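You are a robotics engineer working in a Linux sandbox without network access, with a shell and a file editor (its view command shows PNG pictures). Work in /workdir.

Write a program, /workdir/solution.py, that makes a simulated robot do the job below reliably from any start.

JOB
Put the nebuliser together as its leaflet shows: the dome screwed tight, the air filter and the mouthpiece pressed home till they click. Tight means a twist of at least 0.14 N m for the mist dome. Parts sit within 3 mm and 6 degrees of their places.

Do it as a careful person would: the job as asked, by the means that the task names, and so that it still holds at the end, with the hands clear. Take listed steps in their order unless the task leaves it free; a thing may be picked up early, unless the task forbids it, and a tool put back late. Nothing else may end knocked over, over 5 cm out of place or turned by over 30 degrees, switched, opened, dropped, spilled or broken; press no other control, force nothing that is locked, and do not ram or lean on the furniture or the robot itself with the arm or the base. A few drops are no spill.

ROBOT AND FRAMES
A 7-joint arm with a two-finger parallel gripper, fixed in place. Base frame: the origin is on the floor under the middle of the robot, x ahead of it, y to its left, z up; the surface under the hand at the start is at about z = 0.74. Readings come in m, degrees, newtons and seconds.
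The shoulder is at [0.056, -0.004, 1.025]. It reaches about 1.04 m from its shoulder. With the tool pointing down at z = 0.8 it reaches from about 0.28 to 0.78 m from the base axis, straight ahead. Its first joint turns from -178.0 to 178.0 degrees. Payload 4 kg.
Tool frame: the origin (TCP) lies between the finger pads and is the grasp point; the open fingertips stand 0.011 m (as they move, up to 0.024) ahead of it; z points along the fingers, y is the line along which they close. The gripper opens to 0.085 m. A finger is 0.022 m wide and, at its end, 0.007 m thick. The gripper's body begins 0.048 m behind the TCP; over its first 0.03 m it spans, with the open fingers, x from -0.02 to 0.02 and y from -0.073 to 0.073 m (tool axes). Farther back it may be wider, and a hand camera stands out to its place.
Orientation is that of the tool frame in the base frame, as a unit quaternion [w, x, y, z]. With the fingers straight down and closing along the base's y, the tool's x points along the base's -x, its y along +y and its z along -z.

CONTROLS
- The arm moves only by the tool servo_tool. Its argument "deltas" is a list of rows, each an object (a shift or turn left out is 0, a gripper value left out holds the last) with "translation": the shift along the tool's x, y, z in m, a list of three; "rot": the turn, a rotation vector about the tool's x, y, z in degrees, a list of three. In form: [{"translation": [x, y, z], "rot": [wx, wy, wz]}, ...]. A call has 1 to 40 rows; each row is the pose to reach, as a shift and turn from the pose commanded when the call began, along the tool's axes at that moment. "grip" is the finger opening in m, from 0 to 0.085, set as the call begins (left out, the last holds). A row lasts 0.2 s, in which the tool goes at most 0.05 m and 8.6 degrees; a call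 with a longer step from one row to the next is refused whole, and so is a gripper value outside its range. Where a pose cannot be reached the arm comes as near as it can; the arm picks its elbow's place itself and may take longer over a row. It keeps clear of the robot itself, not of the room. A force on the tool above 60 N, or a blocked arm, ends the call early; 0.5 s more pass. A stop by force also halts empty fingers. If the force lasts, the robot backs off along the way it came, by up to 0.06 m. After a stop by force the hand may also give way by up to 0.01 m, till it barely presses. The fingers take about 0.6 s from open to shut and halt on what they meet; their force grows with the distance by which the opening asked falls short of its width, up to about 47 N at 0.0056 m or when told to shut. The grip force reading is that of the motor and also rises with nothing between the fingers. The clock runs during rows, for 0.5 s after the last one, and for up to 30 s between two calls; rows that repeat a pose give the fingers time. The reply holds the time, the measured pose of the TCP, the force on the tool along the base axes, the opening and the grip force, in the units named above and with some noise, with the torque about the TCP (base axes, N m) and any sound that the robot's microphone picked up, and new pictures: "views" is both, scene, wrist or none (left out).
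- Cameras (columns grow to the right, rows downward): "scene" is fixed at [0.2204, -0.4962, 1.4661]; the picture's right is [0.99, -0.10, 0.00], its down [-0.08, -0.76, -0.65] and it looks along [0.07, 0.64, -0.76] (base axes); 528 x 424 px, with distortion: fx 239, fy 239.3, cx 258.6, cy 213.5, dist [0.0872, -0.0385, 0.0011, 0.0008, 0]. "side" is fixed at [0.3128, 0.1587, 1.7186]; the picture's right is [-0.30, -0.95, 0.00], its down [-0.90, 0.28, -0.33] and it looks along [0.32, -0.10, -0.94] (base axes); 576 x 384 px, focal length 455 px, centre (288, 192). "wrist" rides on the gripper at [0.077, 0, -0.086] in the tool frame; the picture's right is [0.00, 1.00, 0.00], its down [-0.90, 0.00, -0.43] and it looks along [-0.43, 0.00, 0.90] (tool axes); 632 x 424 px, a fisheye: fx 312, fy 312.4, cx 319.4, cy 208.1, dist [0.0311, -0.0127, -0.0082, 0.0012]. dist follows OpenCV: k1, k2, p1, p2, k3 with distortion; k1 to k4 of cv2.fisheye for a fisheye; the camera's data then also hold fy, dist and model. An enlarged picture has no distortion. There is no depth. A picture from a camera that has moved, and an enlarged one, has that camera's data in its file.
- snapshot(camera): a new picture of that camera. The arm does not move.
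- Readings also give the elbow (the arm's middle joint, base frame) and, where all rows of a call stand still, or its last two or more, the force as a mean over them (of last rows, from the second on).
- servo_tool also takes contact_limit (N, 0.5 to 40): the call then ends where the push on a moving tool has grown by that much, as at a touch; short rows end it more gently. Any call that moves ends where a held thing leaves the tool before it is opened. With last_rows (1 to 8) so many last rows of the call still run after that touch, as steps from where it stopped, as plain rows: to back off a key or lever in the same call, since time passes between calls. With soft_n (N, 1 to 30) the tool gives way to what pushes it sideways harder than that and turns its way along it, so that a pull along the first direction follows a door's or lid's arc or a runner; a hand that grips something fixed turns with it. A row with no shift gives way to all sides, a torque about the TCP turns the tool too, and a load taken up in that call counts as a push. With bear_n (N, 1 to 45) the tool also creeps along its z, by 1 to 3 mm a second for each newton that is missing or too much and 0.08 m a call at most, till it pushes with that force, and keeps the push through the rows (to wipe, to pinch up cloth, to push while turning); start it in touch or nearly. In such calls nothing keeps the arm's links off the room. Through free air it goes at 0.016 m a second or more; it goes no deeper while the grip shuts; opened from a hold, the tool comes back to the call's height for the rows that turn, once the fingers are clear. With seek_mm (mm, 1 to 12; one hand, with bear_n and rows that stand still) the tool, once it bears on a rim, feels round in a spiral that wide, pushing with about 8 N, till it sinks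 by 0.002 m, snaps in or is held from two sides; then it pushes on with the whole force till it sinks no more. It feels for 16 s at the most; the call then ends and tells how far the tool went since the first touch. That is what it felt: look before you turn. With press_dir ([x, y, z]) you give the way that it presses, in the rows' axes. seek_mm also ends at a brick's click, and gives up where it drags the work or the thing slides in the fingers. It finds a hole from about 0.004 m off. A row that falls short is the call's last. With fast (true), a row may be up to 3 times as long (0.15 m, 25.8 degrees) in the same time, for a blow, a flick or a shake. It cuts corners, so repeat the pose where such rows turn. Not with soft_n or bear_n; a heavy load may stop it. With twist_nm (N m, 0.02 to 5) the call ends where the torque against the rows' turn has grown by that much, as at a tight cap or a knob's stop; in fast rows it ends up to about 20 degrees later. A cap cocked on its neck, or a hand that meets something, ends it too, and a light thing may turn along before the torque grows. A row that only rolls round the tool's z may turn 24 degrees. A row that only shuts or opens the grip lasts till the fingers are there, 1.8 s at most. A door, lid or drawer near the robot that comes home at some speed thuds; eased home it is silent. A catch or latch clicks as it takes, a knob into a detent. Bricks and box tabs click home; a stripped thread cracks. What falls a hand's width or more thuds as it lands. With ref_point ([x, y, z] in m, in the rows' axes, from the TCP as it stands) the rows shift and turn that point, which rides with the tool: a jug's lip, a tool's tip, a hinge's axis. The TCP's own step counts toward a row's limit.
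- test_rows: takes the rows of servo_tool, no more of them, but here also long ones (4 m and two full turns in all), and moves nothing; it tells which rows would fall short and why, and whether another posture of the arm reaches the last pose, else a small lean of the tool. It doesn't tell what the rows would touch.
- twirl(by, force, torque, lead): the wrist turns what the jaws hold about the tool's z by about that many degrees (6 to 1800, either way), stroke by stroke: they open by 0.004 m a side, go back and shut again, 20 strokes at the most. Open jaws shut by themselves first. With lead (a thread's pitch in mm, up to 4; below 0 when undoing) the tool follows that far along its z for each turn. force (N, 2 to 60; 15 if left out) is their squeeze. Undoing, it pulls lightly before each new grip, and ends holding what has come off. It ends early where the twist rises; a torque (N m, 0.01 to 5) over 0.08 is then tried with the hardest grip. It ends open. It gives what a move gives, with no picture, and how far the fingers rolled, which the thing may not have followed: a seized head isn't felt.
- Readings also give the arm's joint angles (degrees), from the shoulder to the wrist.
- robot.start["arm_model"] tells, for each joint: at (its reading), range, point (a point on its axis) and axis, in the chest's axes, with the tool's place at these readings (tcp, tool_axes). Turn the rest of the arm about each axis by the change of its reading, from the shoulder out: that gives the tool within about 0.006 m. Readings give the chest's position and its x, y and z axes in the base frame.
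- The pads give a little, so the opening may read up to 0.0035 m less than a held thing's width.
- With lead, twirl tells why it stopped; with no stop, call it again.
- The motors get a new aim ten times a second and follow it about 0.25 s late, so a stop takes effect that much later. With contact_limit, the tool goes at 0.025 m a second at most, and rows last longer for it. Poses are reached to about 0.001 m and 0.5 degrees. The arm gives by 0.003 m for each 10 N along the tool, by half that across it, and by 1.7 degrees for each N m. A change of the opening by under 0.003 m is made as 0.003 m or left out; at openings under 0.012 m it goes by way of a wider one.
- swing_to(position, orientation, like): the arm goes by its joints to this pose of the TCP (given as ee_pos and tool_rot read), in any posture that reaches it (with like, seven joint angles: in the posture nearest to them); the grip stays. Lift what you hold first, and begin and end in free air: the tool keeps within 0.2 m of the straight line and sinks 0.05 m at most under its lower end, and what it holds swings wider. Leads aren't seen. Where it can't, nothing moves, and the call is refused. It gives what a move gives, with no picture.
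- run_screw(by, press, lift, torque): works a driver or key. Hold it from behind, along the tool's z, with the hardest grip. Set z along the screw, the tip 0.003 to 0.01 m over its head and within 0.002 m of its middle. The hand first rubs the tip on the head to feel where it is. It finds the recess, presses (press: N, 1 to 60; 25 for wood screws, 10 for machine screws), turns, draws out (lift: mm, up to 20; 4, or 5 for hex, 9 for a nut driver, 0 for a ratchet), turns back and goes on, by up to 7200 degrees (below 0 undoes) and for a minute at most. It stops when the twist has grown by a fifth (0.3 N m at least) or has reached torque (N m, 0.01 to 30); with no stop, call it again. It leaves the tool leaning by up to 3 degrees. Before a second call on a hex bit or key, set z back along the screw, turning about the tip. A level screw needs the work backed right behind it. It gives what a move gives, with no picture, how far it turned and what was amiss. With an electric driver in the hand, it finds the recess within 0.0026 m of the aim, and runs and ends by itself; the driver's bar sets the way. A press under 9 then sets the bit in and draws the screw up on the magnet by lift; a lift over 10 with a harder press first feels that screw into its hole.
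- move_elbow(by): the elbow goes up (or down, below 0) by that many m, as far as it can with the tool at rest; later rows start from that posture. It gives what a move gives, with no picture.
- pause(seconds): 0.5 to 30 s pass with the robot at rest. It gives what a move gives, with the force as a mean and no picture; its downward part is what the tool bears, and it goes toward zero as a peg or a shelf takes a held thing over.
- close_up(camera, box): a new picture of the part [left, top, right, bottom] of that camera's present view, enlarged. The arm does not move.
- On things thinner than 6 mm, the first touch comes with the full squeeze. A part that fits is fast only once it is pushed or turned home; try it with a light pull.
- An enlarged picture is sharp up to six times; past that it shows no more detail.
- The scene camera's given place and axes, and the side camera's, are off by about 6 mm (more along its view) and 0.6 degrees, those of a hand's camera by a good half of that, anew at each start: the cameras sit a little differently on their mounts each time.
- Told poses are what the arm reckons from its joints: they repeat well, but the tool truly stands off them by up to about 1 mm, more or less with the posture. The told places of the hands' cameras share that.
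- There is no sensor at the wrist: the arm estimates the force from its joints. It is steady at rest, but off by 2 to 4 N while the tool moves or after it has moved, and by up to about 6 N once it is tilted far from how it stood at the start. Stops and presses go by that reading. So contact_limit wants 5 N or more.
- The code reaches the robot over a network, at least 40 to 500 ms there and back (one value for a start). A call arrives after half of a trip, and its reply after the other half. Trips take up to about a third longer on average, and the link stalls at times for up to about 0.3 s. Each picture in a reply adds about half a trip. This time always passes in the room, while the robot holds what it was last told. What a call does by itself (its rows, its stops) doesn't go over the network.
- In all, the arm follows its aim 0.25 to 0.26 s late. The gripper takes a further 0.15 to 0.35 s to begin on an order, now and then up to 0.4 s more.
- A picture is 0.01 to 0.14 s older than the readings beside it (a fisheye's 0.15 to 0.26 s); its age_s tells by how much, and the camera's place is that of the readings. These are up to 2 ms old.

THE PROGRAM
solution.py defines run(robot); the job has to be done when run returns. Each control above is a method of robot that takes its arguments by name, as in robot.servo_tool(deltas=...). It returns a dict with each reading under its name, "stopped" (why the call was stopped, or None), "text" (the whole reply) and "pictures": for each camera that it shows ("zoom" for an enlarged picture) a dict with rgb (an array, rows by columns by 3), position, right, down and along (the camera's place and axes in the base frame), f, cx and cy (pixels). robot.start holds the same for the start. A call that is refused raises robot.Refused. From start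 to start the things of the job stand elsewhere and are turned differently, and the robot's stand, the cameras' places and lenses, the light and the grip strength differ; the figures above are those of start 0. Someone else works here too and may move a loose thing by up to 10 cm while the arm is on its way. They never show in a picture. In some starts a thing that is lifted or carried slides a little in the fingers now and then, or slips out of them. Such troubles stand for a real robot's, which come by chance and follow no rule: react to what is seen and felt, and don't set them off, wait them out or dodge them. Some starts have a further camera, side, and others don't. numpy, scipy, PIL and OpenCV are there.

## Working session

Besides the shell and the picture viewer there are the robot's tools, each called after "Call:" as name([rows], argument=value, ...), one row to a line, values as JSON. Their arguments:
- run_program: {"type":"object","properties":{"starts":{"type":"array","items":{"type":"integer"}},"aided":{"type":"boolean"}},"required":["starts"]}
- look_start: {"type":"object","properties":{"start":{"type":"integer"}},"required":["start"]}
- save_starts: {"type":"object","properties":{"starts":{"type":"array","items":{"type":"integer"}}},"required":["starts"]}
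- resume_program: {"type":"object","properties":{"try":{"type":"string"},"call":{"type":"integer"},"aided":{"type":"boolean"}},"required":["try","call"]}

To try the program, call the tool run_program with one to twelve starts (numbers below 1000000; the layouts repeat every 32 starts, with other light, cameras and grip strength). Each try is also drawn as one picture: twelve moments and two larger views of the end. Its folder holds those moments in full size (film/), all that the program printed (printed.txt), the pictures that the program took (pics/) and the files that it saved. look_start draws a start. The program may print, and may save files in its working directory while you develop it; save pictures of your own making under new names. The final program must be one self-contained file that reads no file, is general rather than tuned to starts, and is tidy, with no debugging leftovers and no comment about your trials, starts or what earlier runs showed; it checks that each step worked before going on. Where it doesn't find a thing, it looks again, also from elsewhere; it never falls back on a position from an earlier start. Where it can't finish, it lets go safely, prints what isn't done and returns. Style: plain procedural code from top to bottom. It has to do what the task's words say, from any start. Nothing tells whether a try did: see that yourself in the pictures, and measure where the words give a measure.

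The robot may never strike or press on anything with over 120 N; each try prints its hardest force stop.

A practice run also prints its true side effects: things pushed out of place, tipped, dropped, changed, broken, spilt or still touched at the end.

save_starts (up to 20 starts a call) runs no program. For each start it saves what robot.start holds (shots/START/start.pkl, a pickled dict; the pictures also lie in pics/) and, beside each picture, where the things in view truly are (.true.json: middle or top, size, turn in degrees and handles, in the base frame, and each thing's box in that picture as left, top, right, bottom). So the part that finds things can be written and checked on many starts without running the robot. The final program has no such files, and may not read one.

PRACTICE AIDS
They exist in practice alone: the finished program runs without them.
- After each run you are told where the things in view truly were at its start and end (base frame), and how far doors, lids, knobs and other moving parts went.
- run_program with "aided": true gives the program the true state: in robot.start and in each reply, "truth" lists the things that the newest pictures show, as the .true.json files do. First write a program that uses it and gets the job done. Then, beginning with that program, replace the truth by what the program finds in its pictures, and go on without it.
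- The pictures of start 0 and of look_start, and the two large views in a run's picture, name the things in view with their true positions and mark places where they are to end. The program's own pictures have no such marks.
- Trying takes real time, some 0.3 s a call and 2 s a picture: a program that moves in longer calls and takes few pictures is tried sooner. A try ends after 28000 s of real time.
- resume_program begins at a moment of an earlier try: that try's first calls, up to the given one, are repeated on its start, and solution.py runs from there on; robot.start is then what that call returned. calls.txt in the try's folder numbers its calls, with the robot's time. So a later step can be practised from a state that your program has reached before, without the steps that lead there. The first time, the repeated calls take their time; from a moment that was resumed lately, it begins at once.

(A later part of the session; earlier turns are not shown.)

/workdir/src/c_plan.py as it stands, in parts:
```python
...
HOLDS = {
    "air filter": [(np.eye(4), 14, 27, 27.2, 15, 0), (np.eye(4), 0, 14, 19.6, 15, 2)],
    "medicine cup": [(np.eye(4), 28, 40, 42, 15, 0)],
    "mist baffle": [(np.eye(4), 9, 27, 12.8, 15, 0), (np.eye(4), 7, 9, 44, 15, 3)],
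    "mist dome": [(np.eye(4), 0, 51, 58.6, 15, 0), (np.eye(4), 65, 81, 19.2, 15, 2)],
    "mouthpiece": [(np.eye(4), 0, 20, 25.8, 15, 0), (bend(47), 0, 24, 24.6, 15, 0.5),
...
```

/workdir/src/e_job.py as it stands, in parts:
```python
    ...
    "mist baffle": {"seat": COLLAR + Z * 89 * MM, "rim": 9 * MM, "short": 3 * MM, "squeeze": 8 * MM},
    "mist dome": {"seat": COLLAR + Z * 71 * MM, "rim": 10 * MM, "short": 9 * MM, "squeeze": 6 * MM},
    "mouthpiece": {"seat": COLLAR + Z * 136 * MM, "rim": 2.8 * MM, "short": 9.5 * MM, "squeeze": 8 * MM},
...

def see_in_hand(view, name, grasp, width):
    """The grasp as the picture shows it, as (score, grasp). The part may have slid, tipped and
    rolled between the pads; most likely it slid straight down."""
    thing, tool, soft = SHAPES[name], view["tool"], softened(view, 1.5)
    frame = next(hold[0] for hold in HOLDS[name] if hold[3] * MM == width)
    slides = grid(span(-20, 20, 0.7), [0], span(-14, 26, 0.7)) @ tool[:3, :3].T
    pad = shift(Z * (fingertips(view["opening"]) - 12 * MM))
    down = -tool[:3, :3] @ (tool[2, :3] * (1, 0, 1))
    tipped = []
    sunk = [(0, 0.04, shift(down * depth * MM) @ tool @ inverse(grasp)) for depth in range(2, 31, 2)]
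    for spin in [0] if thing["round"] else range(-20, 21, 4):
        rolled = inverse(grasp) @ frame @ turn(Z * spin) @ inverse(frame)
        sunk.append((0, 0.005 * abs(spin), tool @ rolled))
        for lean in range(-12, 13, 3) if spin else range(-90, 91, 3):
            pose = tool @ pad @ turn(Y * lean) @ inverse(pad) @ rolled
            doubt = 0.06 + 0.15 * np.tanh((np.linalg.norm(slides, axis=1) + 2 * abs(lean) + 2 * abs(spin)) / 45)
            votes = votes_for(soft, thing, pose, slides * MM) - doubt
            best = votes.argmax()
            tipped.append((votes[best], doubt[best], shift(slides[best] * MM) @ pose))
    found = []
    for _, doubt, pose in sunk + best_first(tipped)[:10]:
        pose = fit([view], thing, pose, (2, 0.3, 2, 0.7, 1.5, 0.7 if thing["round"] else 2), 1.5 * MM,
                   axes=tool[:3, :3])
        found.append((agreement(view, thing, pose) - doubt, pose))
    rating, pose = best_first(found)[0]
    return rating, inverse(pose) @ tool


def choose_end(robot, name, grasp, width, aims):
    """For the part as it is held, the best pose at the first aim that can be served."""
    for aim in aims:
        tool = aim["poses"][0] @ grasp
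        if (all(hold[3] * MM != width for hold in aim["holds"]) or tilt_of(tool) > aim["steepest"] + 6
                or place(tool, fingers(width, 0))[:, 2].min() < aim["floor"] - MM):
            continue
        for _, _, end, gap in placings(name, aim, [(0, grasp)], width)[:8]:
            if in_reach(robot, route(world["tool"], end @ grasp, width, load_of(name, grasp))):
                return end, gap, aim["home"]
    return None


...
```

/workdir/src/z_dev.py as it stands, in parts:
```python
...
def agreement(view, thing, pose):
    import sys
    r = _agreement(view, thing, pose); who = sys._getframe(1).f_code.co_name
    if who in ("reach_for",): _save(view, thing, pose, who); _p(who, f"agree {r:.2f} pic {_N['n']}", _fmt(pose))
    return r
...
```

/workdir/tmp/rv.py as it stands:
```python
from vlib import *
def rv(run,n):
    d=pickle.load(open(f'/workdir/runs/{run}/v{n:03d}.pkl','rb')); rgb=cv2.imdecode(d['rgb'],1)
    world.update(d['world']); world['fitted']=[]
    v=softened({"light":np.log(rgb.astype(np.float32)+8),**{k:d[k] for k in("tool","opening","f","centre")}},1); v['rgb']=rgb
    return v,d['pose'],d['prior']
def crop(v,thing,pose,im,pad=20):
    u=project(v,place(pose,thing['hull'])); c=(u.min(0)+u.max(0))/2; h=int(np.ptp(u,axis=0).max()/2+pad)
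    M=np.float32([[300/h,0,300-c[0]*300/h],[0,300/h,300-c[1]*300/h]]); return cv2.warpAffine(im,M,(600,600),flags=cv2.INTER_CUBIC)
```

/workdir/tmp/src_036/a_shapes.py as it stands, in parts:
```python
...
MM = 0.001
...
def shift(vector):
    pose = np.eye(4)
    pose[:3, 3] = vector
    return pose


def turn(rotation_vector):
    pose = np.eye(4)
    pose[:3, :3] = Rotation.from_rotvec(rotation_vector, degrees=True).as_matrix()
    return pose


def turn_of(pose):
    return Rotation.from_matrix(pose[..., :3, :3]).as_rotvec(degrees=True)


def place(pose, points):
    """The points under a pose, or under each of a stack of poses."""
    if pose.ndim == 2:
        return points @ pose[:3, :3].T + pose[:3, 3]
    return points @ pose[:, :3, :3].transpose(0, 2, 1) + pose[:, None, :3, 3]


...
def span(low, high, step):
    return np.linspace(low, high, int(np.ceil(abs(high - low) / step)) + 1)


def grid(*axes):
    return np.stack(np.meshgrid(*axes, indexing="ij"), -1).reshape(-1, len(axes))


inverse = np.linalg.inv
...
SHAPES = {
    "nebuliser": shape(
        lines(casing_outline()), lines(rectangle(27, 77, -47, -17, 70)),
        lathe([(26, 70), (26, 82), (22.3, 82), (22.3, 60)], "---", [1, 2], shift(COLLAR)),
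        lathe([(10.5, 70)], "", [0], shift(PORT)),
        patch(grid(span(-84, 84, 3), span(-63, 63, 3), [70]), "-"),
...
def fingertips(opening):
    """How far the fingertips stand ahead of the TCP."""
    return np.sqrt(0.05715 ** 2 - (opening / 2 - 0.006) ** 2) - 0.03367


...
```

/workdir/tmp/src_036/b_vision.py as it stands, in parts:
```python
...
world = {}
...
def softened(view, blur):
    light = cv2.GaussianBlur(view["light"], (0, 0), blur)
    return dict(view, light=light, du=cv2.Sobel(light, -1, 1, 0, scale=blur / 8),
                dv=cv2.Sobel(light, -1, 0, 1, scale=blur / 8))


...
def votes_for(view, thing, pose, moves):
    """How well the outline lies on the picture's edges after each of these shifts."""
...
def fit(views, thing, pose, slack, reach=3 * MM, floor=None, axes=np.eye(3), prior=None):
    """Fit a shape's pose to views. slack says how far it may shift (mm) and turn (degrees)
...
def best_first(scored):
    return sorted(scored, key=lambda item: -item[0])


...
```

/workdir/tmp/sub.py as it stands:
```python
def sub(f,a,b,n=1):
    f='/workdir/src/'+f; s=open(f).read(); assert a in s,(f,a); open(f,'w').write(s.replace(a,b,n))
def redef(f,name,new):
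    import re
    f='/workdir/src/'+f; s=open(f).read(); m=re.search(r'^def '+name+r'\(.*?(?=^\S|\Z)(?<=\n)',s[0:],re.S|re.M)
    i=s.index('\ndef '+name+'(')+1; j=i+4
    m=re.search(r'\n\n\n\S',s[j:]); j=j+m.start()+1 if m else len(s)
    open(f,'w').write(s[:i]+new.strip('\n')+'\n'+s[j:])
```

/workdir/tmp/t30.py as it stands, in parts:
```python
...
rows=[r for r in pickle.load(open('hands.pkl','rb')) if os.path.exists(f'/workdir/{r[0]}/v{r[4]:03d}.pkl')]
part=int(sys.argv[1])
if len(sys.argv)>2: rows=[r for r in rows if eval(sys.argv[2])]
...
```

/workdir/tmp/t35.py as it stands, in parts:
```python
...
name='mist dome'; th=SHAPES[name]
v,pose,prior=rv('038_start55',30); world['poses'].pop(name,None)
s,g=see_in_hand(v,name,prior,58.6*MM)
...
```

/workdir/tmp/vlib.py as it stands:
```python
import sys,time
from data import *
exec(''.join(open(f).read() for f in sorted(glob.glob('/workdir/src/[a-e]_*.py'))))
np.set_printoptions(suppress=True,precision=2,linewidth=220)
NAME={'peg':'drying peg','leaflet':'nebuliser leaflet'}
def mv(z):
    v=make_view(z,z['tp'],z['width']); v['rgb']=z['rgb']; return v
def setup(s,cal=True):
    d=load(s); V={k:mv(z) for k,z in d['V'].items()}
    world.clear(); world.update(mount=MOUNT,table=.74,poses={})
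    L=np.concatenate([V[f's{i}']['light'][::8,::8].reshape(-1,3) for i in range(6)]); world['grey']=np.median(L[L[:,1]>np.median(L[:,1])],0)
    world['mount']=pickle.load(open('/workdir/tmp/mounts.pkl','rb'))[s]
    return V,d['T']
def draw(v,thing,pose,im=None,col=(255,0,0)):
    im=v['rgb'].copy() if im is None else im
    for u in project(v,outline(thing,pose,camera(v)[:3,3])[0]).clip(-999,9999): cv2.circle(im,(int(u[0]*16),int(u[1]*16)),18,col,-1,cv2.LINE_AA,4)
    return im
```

View /workdir/tmp/m.png

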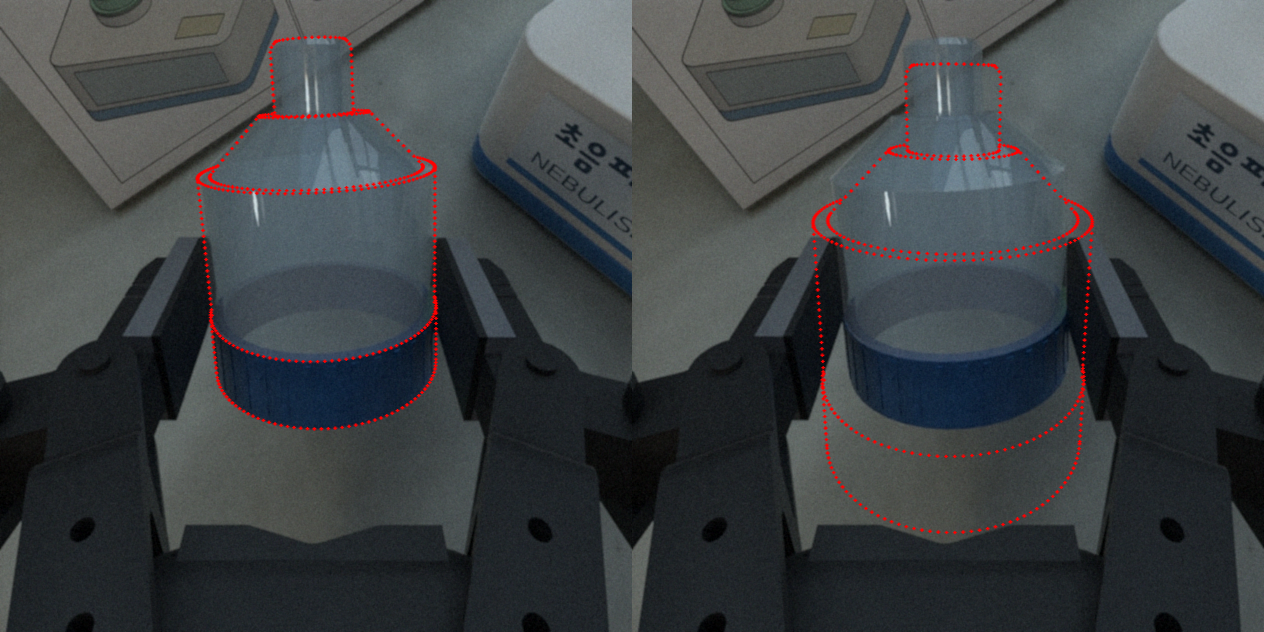

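```bash
cd /workdir/tmp; cat > t36.py <<'E'
from rv import *
src=open('../src/e_job.py').read(); i=src.index('def see_in_hand'); j=src.index('def choose_end')
code=src[i:j].replace("found.append((agreement(view, thing, pose) - doubt, pose))","found.append((agreement(view, thing, pose) - doubt, pose)); print(f'{_:.2f} doubt {doubt:.2f} agree {found[-1][0]+doubt:.2f} votes {votes_for(soft,thing,pose,np.zeros((1,3)))[0]:.2f}',turn_of(inverse(tool)@pose@grasp),(place(inverse(tool)@pose,thing['middle'])-place(inverse(grasp),thing['middle']))*1000)")
exec(code)
name='mist dome'; th=SHAPES[name]
v,pose,prior=rv('038_start55',27); world['poses'].pop(name,None)
s,g=see_in_hand(v,name,prior,58.6*MM)
E
python t36.py
```

```text
0.00 doubt 0.04 agree 0.30 votes 0.14 [0.08 0.65 0.11] [-2.39 -0.11  1.23]
0.00 doubt 0.04 agree 0.33 votes 0.13 [-0.1   0.23 -0.15] [-4.2   0.01  2.69]
0.00 doubt 0.04 agree 0.35 votes 0.15 [0.   0.76 0.01] [-4.58  0.01  3.7 ]
0.00 doubt 0.04 agree 0.37 votes 0.18 [-0.03 -0.19 -0.04] [-6.85 -0.03  5.2 ]
0.00 doubt 0.04 agree 0.33 votes 0.14 [0.07 0.53 0.1 ] [-7.51 -0.01  5.6 ]
0.00 doubt 0.04 agree 0.32 votes 0.11 [ 0.01 -0.21  0.01] [-9.86 -0.06  6.33]
0.00 doubt 0.04 agree 0.33 votes 0.16 [0.01 0.29 0.02] [-11.73  -0.05   8.56]
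0.00 doubt 0.04 agree 0.27 votes 0.15 [0.05 1.   0.07] [-12.53   0.09   9.61]
0.00 doubt 0.04 agree 0.27 votes 0.12 [-0.01 -0.84 -0.02] [-15.58   0.03  10.96]
0.00 doubt 0.04 agree 0.26 votes 0.14 [ 0.12 -0.09  0.17] [-16.2    0.14  11.41]
0.00 doubt 0.04 agree 0.25 votes 0.14 [0.01 0.16 0.01] [-18.17   0.08  12.63]
0.00 doubt 0.04 agree 0.22 votes 0.14 [-0.02  0.23 -0.02] [-20.33  -0.02  13.96]
0.00 doubt 0.04 agree 0.24 votes 0.14 [-0.05  0.72 -0.07] [-22.03  -0.07  15.57]
0.00 doubt 0.04 agree 0.25 votes 0.14 [ 0.12 -0.48  0.17] [-22.87   0.09  15.25]
0.00 doubt 0.04 agree 0.26 votes 0.13 [-0.05 -0.02 -0.07] [-23.54  -0.01  16.17]
0.00 doubt 0.00 agree 0.34 votes 0.12 [-0.1   0.09 -0.14] [-0.13 -0.23  0.77]
0.24 doubt 0.21 agree 0.51 votes 0.48 [ -0.2  -49.45  -1.07] [ 6.91 -0.43 28.57]
0.22 doubt 0.21 agree 0.56 votes 0.48 [ -0.2  -48.04  -1.05] [ 7.9  -0.42 27.72]
0.22 doubt 0.21 agree 0.43 votes 0.46 [ -0.2  -45.61  -0.94] [10.17 -0.16 25.7 ]
0.20 doubt 0.21 agree 0.42 votes 0.38 [ -0.02 -62.38  -0.21] [-2.16  0.03 34.54]
0.19 doubt 0.21 agree 0.39 votes 0.40 [ -0.03 -54.92  -0.18] [ 3.13  0.09 32.35]
0.19 doubt 0.11 agree 0.46 votes 0.30 [-0.03 -0.33 -0.05] [ -0.67  -0.08 -13.8 ]
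0.18 doubt 0.21 agree 0.39 votes 0.43 [ -0.   -58.97  -0.02] [-1.39 -0.14 35.17]
0.17 doubt 0.12 agree 0.46 votes 0.27 [ 0.   -3.55  0.01] [ -4.01   0.16 -12.67]
0.17 doubt 0.21 agree 0.44 votes 0.42 [ -0.14 -52.25  -0.85] [ 4.11 -0.27 30.95]
0.17 doubt 0.12 agree 0.46 votes 0.25 [0.03 3.26 0.04] [ -4.38   0.08 -13.97]
```

```bash
cd /workdir/tmp; python - <<'E'
from sub import *
sub('e_job.py','''        found.append((agreement(view, thing, pose) - doubt, pose))
    rating, pose = best_first(found)[0]
    return rating, inverse(pose) @ tool
''','''        rating = agreement(view, thing, pose) - doubt
        found.append((rating + votes_for(soft, thing, pose, np.zeros((1, 3)))[0] / 2, rating, pose))
    _, rating, pose = best_first(found)[0]
    return rating, inverse(pose) @ tool
''')
E
rm -f h_*.png; export OMP_NUM_THREADS=1; (python t30.py 0 > o0.txt 2>&1 &  python t30.py 1 > o1.txt 2>&1; wait); echo done
```

```text
Still running in the background as job /tmp/bash_jobs.1000/b1a73638b0ff (pid 9959).
```

```bash
cd /workdir/tmp; cat o0.txt o1.txt | wc -l; cat o0.txt o1.txt | sort -V | grep "DIFF\|Error" | grep -v "mouthpiece False\|034_start22\|036_start43" | cut -c1-150; echo; cat o0.txt o1.txt | sort -V | grep "mouthpiece False" | awk '$9-$7<-0.02 || $9<0.6' | cut -c1-150
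```

```text
476
027_start13 12 cup True w42.0 old 0.02 new 0.08 s -0.07 vs prior [14.47 -0.04 25.85] [ 0.01  0.22 -0.  ] DIFF 4s
027_start13 13 cup False w42.0 old 0.01 new 0.03 s 0.03 vs prior [ 2.18 -0.02  0.92] [-0.03 -0.38 -0.  ] DIFF 4s
027_start13 54 mouthpiece True w25.8 old 0.72 new 0.73 s 0.71 vs prior [-0.09 -0.38  0.1 ] [-0.01  1.02  2.24] DIFF 8s
027_start15 49 mouthpiece True w25.8 old 0.44 new 0.67 s 0.63 vs prior [-3.84 -0.01 22.64] [ 0.09 -0.75  0.65] DIFF 6s
027_start15 50 mouthpiece True w25.8 old 0.65 new 0.81 s 0.77 vs prior [-5.63 -0.02 21.34] [-0.13  1.04  0.61] DIFF 6s
027_start17 18 baffle True w12.8 old 0.84 new 0.88 s 0.84 vs prior [-0.22 -0.02  2.39] [-0.05  1.03  0.  ] DIFF 3s
027_start19 54 mouthpiece True w25.8 old 0.86 new 0.98 s 0.85 vs prior [-3.68 -0.16 -3.71] [ -0.43 -11.13  -1.82] DIFF 8s
028_start22 87 mouthpiece True w25.8 old 0.59 new 0.82 s 0.80 vs prior [ 0.16 -0.99  0.24] [-1.12 -0.53 -6.99] DIFF 6s
028_start22 100 mouthpiece True w25.8 old 0.87 new 0.93 s 0.77 vs prior [-3.22  0.09 -4.28] [  0.23 -11.58   0.9 ] DIFF 6s
028_start23 6 filter True w27.2 old 0.71 new 0.85 s 0.65 vs prior [ 0.4   0.01 -8.96] [  0.01 -42.     0.  ] DIFF 2s
028_start23 56 mouthpiece True w25.8 old 0.85 new 0.96 s 0.77 vs prior [-6.25 -0.09 -5.03] [ -0.35 -20.09  -1.09] DIFF 8s
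028_start24 58 mouthpiece True w25.8 old 0.35 new 0.48 s 0.44 vs prior [-0.06 -1.55  0.09] [ 0.67 -0.54  6.59] DIFF 9s
028_start26 62 mouthpiece True w25.8 old 0.84 new 0.95 s 0.76 vs prior [-5.12 -0.04 -5.53] [ -0.18 -18.95  -0.53] DIFF 7s
028_start28 50 mouthpiece True w25.8 old 0.70 new 0.75 s 0.73 vs prior [ 1.12  0.35 -1.  ] [-0.62  0.01 -1.69] DIFF 6s
028_start29 16 filter False w27.2 old 0.90 new 0.89 s 0.80 vs prior [-2.46 -0.08 -1.37] [ 0.05 -2.34  0.  ] DIFF 1s
028_start29 108 mouthpiece True w25.8 old 0.65 new 0.69 s 0.67 vs prior [ 0.04 -0.52 -0.79] [0.69 0.28 2.95] DIFF 6s
028_start30 10 filter True w27.2 old 0.75 new 0.82 s 0.73 vs prior [-0.8  -0.02 -0.12] [ 0.08 -2.69  0.  ] DIFF 1s
028_start30 16 cup True w42.0 old 0.02 new 0.07 s -0.10 vs prior [21.75 -0.37 27.95] [-0.49  6.87  0.03] DIFF 4s
028_start30 17 cup False w42.0 old 0.01 new 0.02 s 0.02 vs prior [ 2.96 -0.    0.34] [ 0.02 -0.56  0.  ] DIFF 4s
028_start30 65 mouthpiece True w25.8 old 0.67 new 0.69 s 0.67 vs prior [ 1.05 -0.48 -1.25] [0.84 0.06 0.29] DIFF 6s
036_start32 54 mouthpiece True w25.8 old 0.87 new 1.00 s 0.87 vs prior [-2.85  0.21 -3.47] [  0.31 -10.63   1.41] DIFF 8s
036_start35 6 filter True w27.2 old 0.80 new 0.87 s 0.78 vs prior [ 0.55 -0.09 -0.7 ] [-0.02  2.91 -0.  ] DIFF 1s
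036_start35 17 cup True w42.0 old 0.72 new 0.76 s 0.72 vs prior [-1.58 -0.06  1.72] [ 0.03 -0.71  0.  ] DIFF 4s
036_start40 47 mouthpiece True w25.8 old 0.89 new 0.98 s 0.83 vs prior [-3.47  0.06 -4.09] [  0.28 -12.83   1.12] DIFF 5s
036_start41 8 filter True w27.2 old 0.84 new 0.78 s 0.78 vs prior [ 0.04 -0.06  1.17] [-0.11  0.92 -0.01] DIFF 1s
037_start45 52 mouthpiece True w25.8 old 0.63 new 0.64 s 0.62 vs prior [ 0.57 -0.62 -0.86] [1.04 0.66 3.88] DIFF 7s
038_start49 47 mouthpiece True w25.8 old 0.82 new 0.97 s 0.81 vs prior [-3.49  0.12 -4.48] [  0.26 -12.57   1.08] DIFF 6s
038_start55 27 dome False w58.6 old 0.45 new 0.56 s 0.35 vs prior [ 7.9  -0.42 27.72] [ -0.2  -48.04  -1.05] DIFF 7s
038_start55 30 dome False w58.6 old 0.46 new 0.67 s 0.46 vs prior [ 7.6  -0.54 41.8 ] [ -0.29 -48.7   -1.46] DIFF 5s
038_start55 31 dome False w58.6 old 0.43 new 0.67 s 0.46 vs prior [ 7.74 -0.61 41.84] [ -0.26 -48.74  -1.33] DIFF 7s
038_start55 32 dome False w58.6 old 0.44 new 0.65 s 0.44 vs prior [ 7.88 -0.58 41.79] [ -0.21 -48.17  -1.12] DIFF 6s
038_start57 47 mouthpiece True w25.8 old 0.90 new 1.00 s 0.85 vs prior [-3.1   0.13 -4.58] [  0.26 -11.79   1.07] DIFF 6s

027_start15 53 mouthpiece False w24.6 old 0.79 new 0.73 s 0.69 vs prior [-4.83  0.04  8.67] [0.12 1.2  0.31] DIFF 6s
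028_start24 53 mouthpiece False w25.8 old 0.64 new 0.59 s 0.59 vs prior [ 3.31  0.02 -2.38] [0.02 0.63 0.41] DIFF 8s
028_start27 46 mouthpiece False w25.8 old 0.34 new 0.46 s 0.30 vs prior [-10.07  -0.15  24.66] [-0.11 -5.83 -0.49] DIFF 9s
037_start45 48 mouthpiece False w25.8 old 0.34 new 0.38 s 0.26 vs prior [-2.31 -0.03 19.67] [-0.22  1.47 -0.42] DIFF 8s
038_start52 39 mouthpiece False w25.8 old 0.79 new 0.77 s 0.77 vs prior [-0.06  0.04  0.71] [ 0.11 -1.79 -0.35] DIFF 8s
038_start52 47 mouthpiece False w25.8 old 0.54 new 0.54 s 0.54 vs prior [-0.01 -0.21 -1.03] [-0.23  0.68 -0.02]  7s
```

```bash
cd /workdir/tmp; grep -h DIFF o0.txt o1.txt | awk '{print $1,$2}' > watch.txt; python - <<'E'
from sub import *
redef('e_job.py','see_in_hand','''
def see_in_hand(view, name, grasp, width):
    """The grasp as the picture shows it, as (score, grasp). The part may have slid, tipped and
    rolled between the pads; most likely it slid straight down."""
    thing, tool, soft = SHAPES[name], view["tool"], softened(view, 1.5)
    frame = next(hold[0] for hold in HOLDS[name] if hold[3] * MM == width)
    slides = grid(span(-20, 20, 0.7), [0], span(-14, 26, 0.7)) @ tool[:3, :3].T
    pad = shift(Z * (fingertips(view["opening"]) - 12 * MM))
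    down = -tool[:3, :3] @ (tool[2, :3] * (1, 0, 1))
    sunk = [(0, 0.04, shift(down * depth * MM) @ tool @ inverse(grasp)) for depth in range(2, 31, 2)]
    tipped = []
    for spin in [0] if thing["round"] else range(-20, 21, 4):
        rolled = inverse(grasp) @ frame @ turn(Z * spin) @ inverse(frame)
        sunk.append((0, 0.005 * abs(spin), tool @ rolled))
        for lean in range(-12, 13, 3) if spin else range(-90, 91, 3):
            pose = tool @ pad @ turn(Y * lean) @ inverse(pad) @ rolled
            doubt = 0.06 + 0.003 * np.linalg.norm(slides, axis=1) + 0.007 * abs(lean) + 0.005 * abs(spin)
            doubt = np.minimum(doubt, 0.22)
            votes = votes_for(soft, thing, pose, slides * MM) - doubt
            best = votes.argmax()
            tipped.append((votes[best], doubt[best], shift(slides[best] * MM) @ pose))
    found = []
    for _, doubt, pose in sunk + best_first(tipped)[:10]:
        slack = (2, 0.3, 2, 0.7, 1.5, 0.7 if thing["round"] else 2) if doubt < 0.22 else (2, 1, 2, 3, 3, 3)
        pose = fit([view], thing, pose, slack, 1.5 * MM, axes=tool[:3, :3])
        found.append((agreement(view, thing, pose) - doubt, pose))
    rating, pose = best_first(found)[0]
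    return rating, inverse(pose) @ tool
''')
E
sed -i 's/^part=int/W=set(open("watch.txt").read().split("\\n"))\npart=int/' t30.py; export OMP_NUM_THREADS=1; C="(r[3]<0.6 or f'{r[0][5:]} {r[4]}' in W) and not (r[1]=='mouthpiece' and r[2]=='False' and r[3]>.65) and '034_start22' not in r[0] and '036_start43' not in r[0]"; (timeout 570 python t30.py 0 "$C" > o0.txt 2>&1 &  timeout 570 python t30.py 1 "$C" > o1.txt 2>&1; wait); cat o0.txt o1.txt | sort -V | cut -c1-150
```

```text
027_start13 12 cup True w42.0 old 0.02 new 0.03 s 0.03 vs prior [ 1.93 -0.03 -1.85] [-0.01 -0.3  -0.  ] DIFF 5s
027_start13 13 cup False w42.0 old 0.01 new 0.03 s 0.03 vs prior [ 2.18 -0.02  0.92] [-0.03 -0.38 -0.  ] DIFF 5s
027_start13 54 mouthpiece True w25.8 old 0.72 new 0.72 s 0.72 vs prior [ 0.32 -0.22 -0.34] [-0.32  0.59  0.06]  8s
027_start15 34 dome True w58.6 old 0.58 new 0.58 s 0.58 vs prior [-0.25 -0.11 -1.57] [-0.15  0.39 -0.03]  6s
027_start15 49 mouthpiece True w25.8 old 0.44 new 0.67 s 0.63 vs prior [-3.84 -0.01 22.64] [ 0.09 -0.75  0.65] DIFF 9s
027_start15 50 mouthpiece True w25.8 old 0.65 new 0.81 s 0.77 vs prior [-5.63 -0.02 21.34] [-0.13  1.04  0.61] DIFF 8s
027_start15 52 mouthpiece False w24.6 old 0.58 new 0.70 s 0.66 vs prior [-4.07  0.23  7.77] [0.47 0.55 0.56] DIFF 8s
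027_start16 47 mouthpiece False w25.8 old 0.19 new 0.76 s 0.54 vs prior [-25.09   0.11   6.43] [  0.95 -42.01   1.67] DIFF 8s
027_start17 18 baffle True w12.8 old 0.84 new 0.84 s 0.84 vs prior [0.22 0.   1.28] [-0.01 -0.62 -0.  ]  3s
027_start19 46 mouthpiece False w66.9 old 0.51 new 0.62 s 0.60 vs prior [-1.16  1.08  2.09] [ 1.1  -0.08 -0.86]  6s
027_start19 54 mouthpiece True w25.8 old 0.86 new 0.86 s 0.86 vs prior [-0.16 -0.26 -0.46] [-0.32 -0.19 -1.68]  7s
028_start22 87 mouthpiece True w25.8 old 0.59 new 0.82 s 0.80 vs prior [ 0.16 -0.99  0.24] [-1.12 -0.53 -6.99] DIFF 6s
028_start22 100 mouthpiece True w25.8 old 0.87 new 0.87 s 0.87 vs prior [ 0.45  0.13 -0.82] [0.18 0.33 0.88]  6s
028_start23 6 filter True w27.2 old 0.71 new 0.71 s 0.71 vs prior [-1.08 -0.12 -0.38] [-0.05  0.12  0.  ]  2s
028_start23 56 mouthpiece True w25.8 old 0.85 new 0.85 s 0.85 vs prior [ 0.27 -0.23  0.47] [-0.32  0.1  -0.83]  7s
028_start24 53 mouthpiece False w25.8 old 0.64 new 0.64 s 0.60 vs prior [2.17 0.26 1.17] [ 0.23  0.83 -0.4 ]  8s
028_start24 58 mouthpiece True w25.8 old 0.35 new 0.48 s 0.44 vs prior [-0.06 -1.55  0.09] [ 0.67 -0.54  6.59] DIFF 7s
028_start26 62 mouthpiece True w25.8 old 0.84 new 0.84 s 0.84 vs prior [ 1.04 -0.13 -0.32] [-0.17 -0.01 -0.33]  7s
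028_start27 46 mouthpiece False w25.8 old 0.34 new 0.34 s 0.34 vs prior [ 0.15 -0.14  1.01] [-0.05 -0.1  -1.11]  8s
028_start28 50 mouthpiece True w25.8 old 0.70 new 0.75 s 0.73 vs prior [ 1.12  0.35 -1.  ] [-0.62  0.01 -1.69] DIFF 8s
028_start29 16 filter False w27.2 old 0.90 new 0.90 s 0.83 vs prior [-2.22 -0.07 -1.35] [0.02 0.01 0.  ]  2s
028_start29 42 dome True w58.6 old 0.59 new 0.59 s 0.59 vs prior [ 1.41 -0.06 -1.32] [-0.02  0.15 -0.  ]  6s
028_start29 61 mouthpiece True w25.8 old 0.59 new 0.59 s 0.59 vs prior [ 0.19 -0.05 -0.97] [ 0.04  0.7  -0.24]  7s
028_start29 108 mouthpiece True w25.8 old 0.65 new 0.69 s 0.67 vs prior [ 0.04 -0.52 -0.79] [0.69 0.28 2.95] DIFF 7s
028_start30 10 filter True w27.2 old 0.75 new 0.75 s 0.75 vs prior [-0.62 -0.04 -0.02] [-0.03 -0.39 -0.  ]  2s
028_start30 16 cup True w42.0 old 0.02 new 0.02 s 0.02 vs prior [ 0.66 -0.14  0.08] [-0.18 -0.06 -0.  ]  4s
028_start30 17 cup False w42.0 old 0.01 new 0.02 s 0.02 vs prior [ 2.96 -0.    0.34] [ 0.02 -0.56  0.  ] DIFF 5s
028_start30 65 mouthpiece True w25.8 old 0.67 new 0.69 s 0.67 vs prior [ 1.05 -0.48 -1.25] [0.84 0.06 0.29] DIFF 8s
036_start32 54 mouthpiece True w25.8 old 0.87 new 0.87 s 0.87 vs prior [ 0.36  0.27 -0.51] [ 0.27 -0.49  1.49]  8s
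036_start35 6 filter True w27.2 old 0.80 new 0.80 s 0.80 vs prior [ 0.07 -0.07 -0.45] [-0.03 -0.57 -0.  ]  2s
036_start35 17 cup True w42.0 old 0.72 new 0.72 s 0.72 vs prior [-0.73 -0.02  0.87] [ 0.03 -0.1   0.  ]  5s
036_start40 12 cup True w42.0 old 0.51 new 0.51 s 0.51 vs prior [-0.41  0.02  0.  ] [ 0.19  0.33 -0.  ]  5s
036_start40 47 mouthpiece True w25.8 old 0.89 new 0.89 s 0.89 vs prior [ 0.53  0.07 -0.41] [0.27 0.01 1.15]  8s
036_start41 8 filter True w27.2 old 0.84 new 0.84 s 0.80 vs prior [-0.13 -0.01  1.36] [ 0.01 -0.79  0.  ]  2s
036_start41 26 dome False w58.6 old 0.40 new 0.52 s 0.42 vs prior [-0.57  0.02 -1.02] [0.08 5.94 0.14] DIFF 8s
037_start45 48 mouthpiece False w25.8 old 0.34 new 0.34 s 0.32 vs prior [-0.13 -0.01  1.7 ] [3.86 0.13 0.14]  8s
037_start45 52 mouthpiece True w25.8 old 0.63 new 0.63 s 0.63 vs prior [ 0.49 -0.03 -0.94] [-0.07  0.61  0.07]  9s
038_start48 30 dome True w58.6 old 0.56 new 0.56 s 0.56 vs prior [ 0.27 -0.05 -0.26] [ 0.07 -0.08  0.01]  8s
038_start49 47 mouthpiece True w25.8 old 0.82 new 0.82 s 0.82 vs prior [ 0.4   0.14 -0.66] [ 0.25 -0.25  1.06]  9s
038_start52 47 mouthpiece False w25.8 old 0.54 new 0.54 s 0.54 vs prior [-0.01 -0.21 -1.03] [-0.23  0.68 -0.02]  9s
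038_start55 27 dome False w58.6 old 0.45 new 0.62 s 0.40 vs prior [ 7.96 -1.05 27.58] [ -0.5  -47.8   -2.57] DIFF 7s
038_start55 28 dome False w58.6 old 0.45 new 0.45 s 0.45 vs prior [ 0.17 -0.07  0.02] [-0.1   0.1  -0.15]  7s
038_start55 29 dome False w58.6 old 0.46 new 0.46 s 0.46 vs prior [ 0.44 -0.07 -0.15] [-0.14  0.35 -0.21]  6s
038_start55 30 dome False w58.6 old 0.46 new 0.70 s 0.48 vs prior [ 7.5  -0.74 41.87] [ -0.31 -48.84  -1.95] DIFF 7s
038_start55 31 dome False w58.6 old 0.43 new 0.71 s 0.49 vs prior [ 7.76 -0.76 41.83] [ -0.36 -48.92  -1.75] DIFF 7s
038_start55 32 dome False w58.6 old 0.44 new 0.69 s 0.47 vs prior [ 7.73 -0.72 41.92] [ -0.3  -48.77  -1.51] DIFF 6s
038_start55 33 dome False w58.6 old 0.52 new 0.52 s 0.52 vs prior [ 0.31  0.19 -0.05] [0.02 0.35 0.03]  8s
038_start55 34 dome False w58.6 old 0.45 new 0.45 s 0.45 vs prior [-0.27  0.07  0.31] [-0.03  0.3  -0.05]  6s
038_start55 41 dome False w58.6 old 0.47 new 0.47 s 0.47 vs prior [1.07 0.17 0.6 ] [ 0.26 -0.32  0.57]  8s
038_start55 56 mouthpiece False w24.6 old 0.62 new 0.66 s 0.56 vs prior [-6.14  0.42  3.45] [ 2.11 -0.83  5.6 ] DIFF 9s
038_start57 47 mouthpiece True w25.8 old 0.90 new 0.90 s 0.90 vs prior [ 0.46  0.19 -0.86] [0.26 0.14 1.14]  8s
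```

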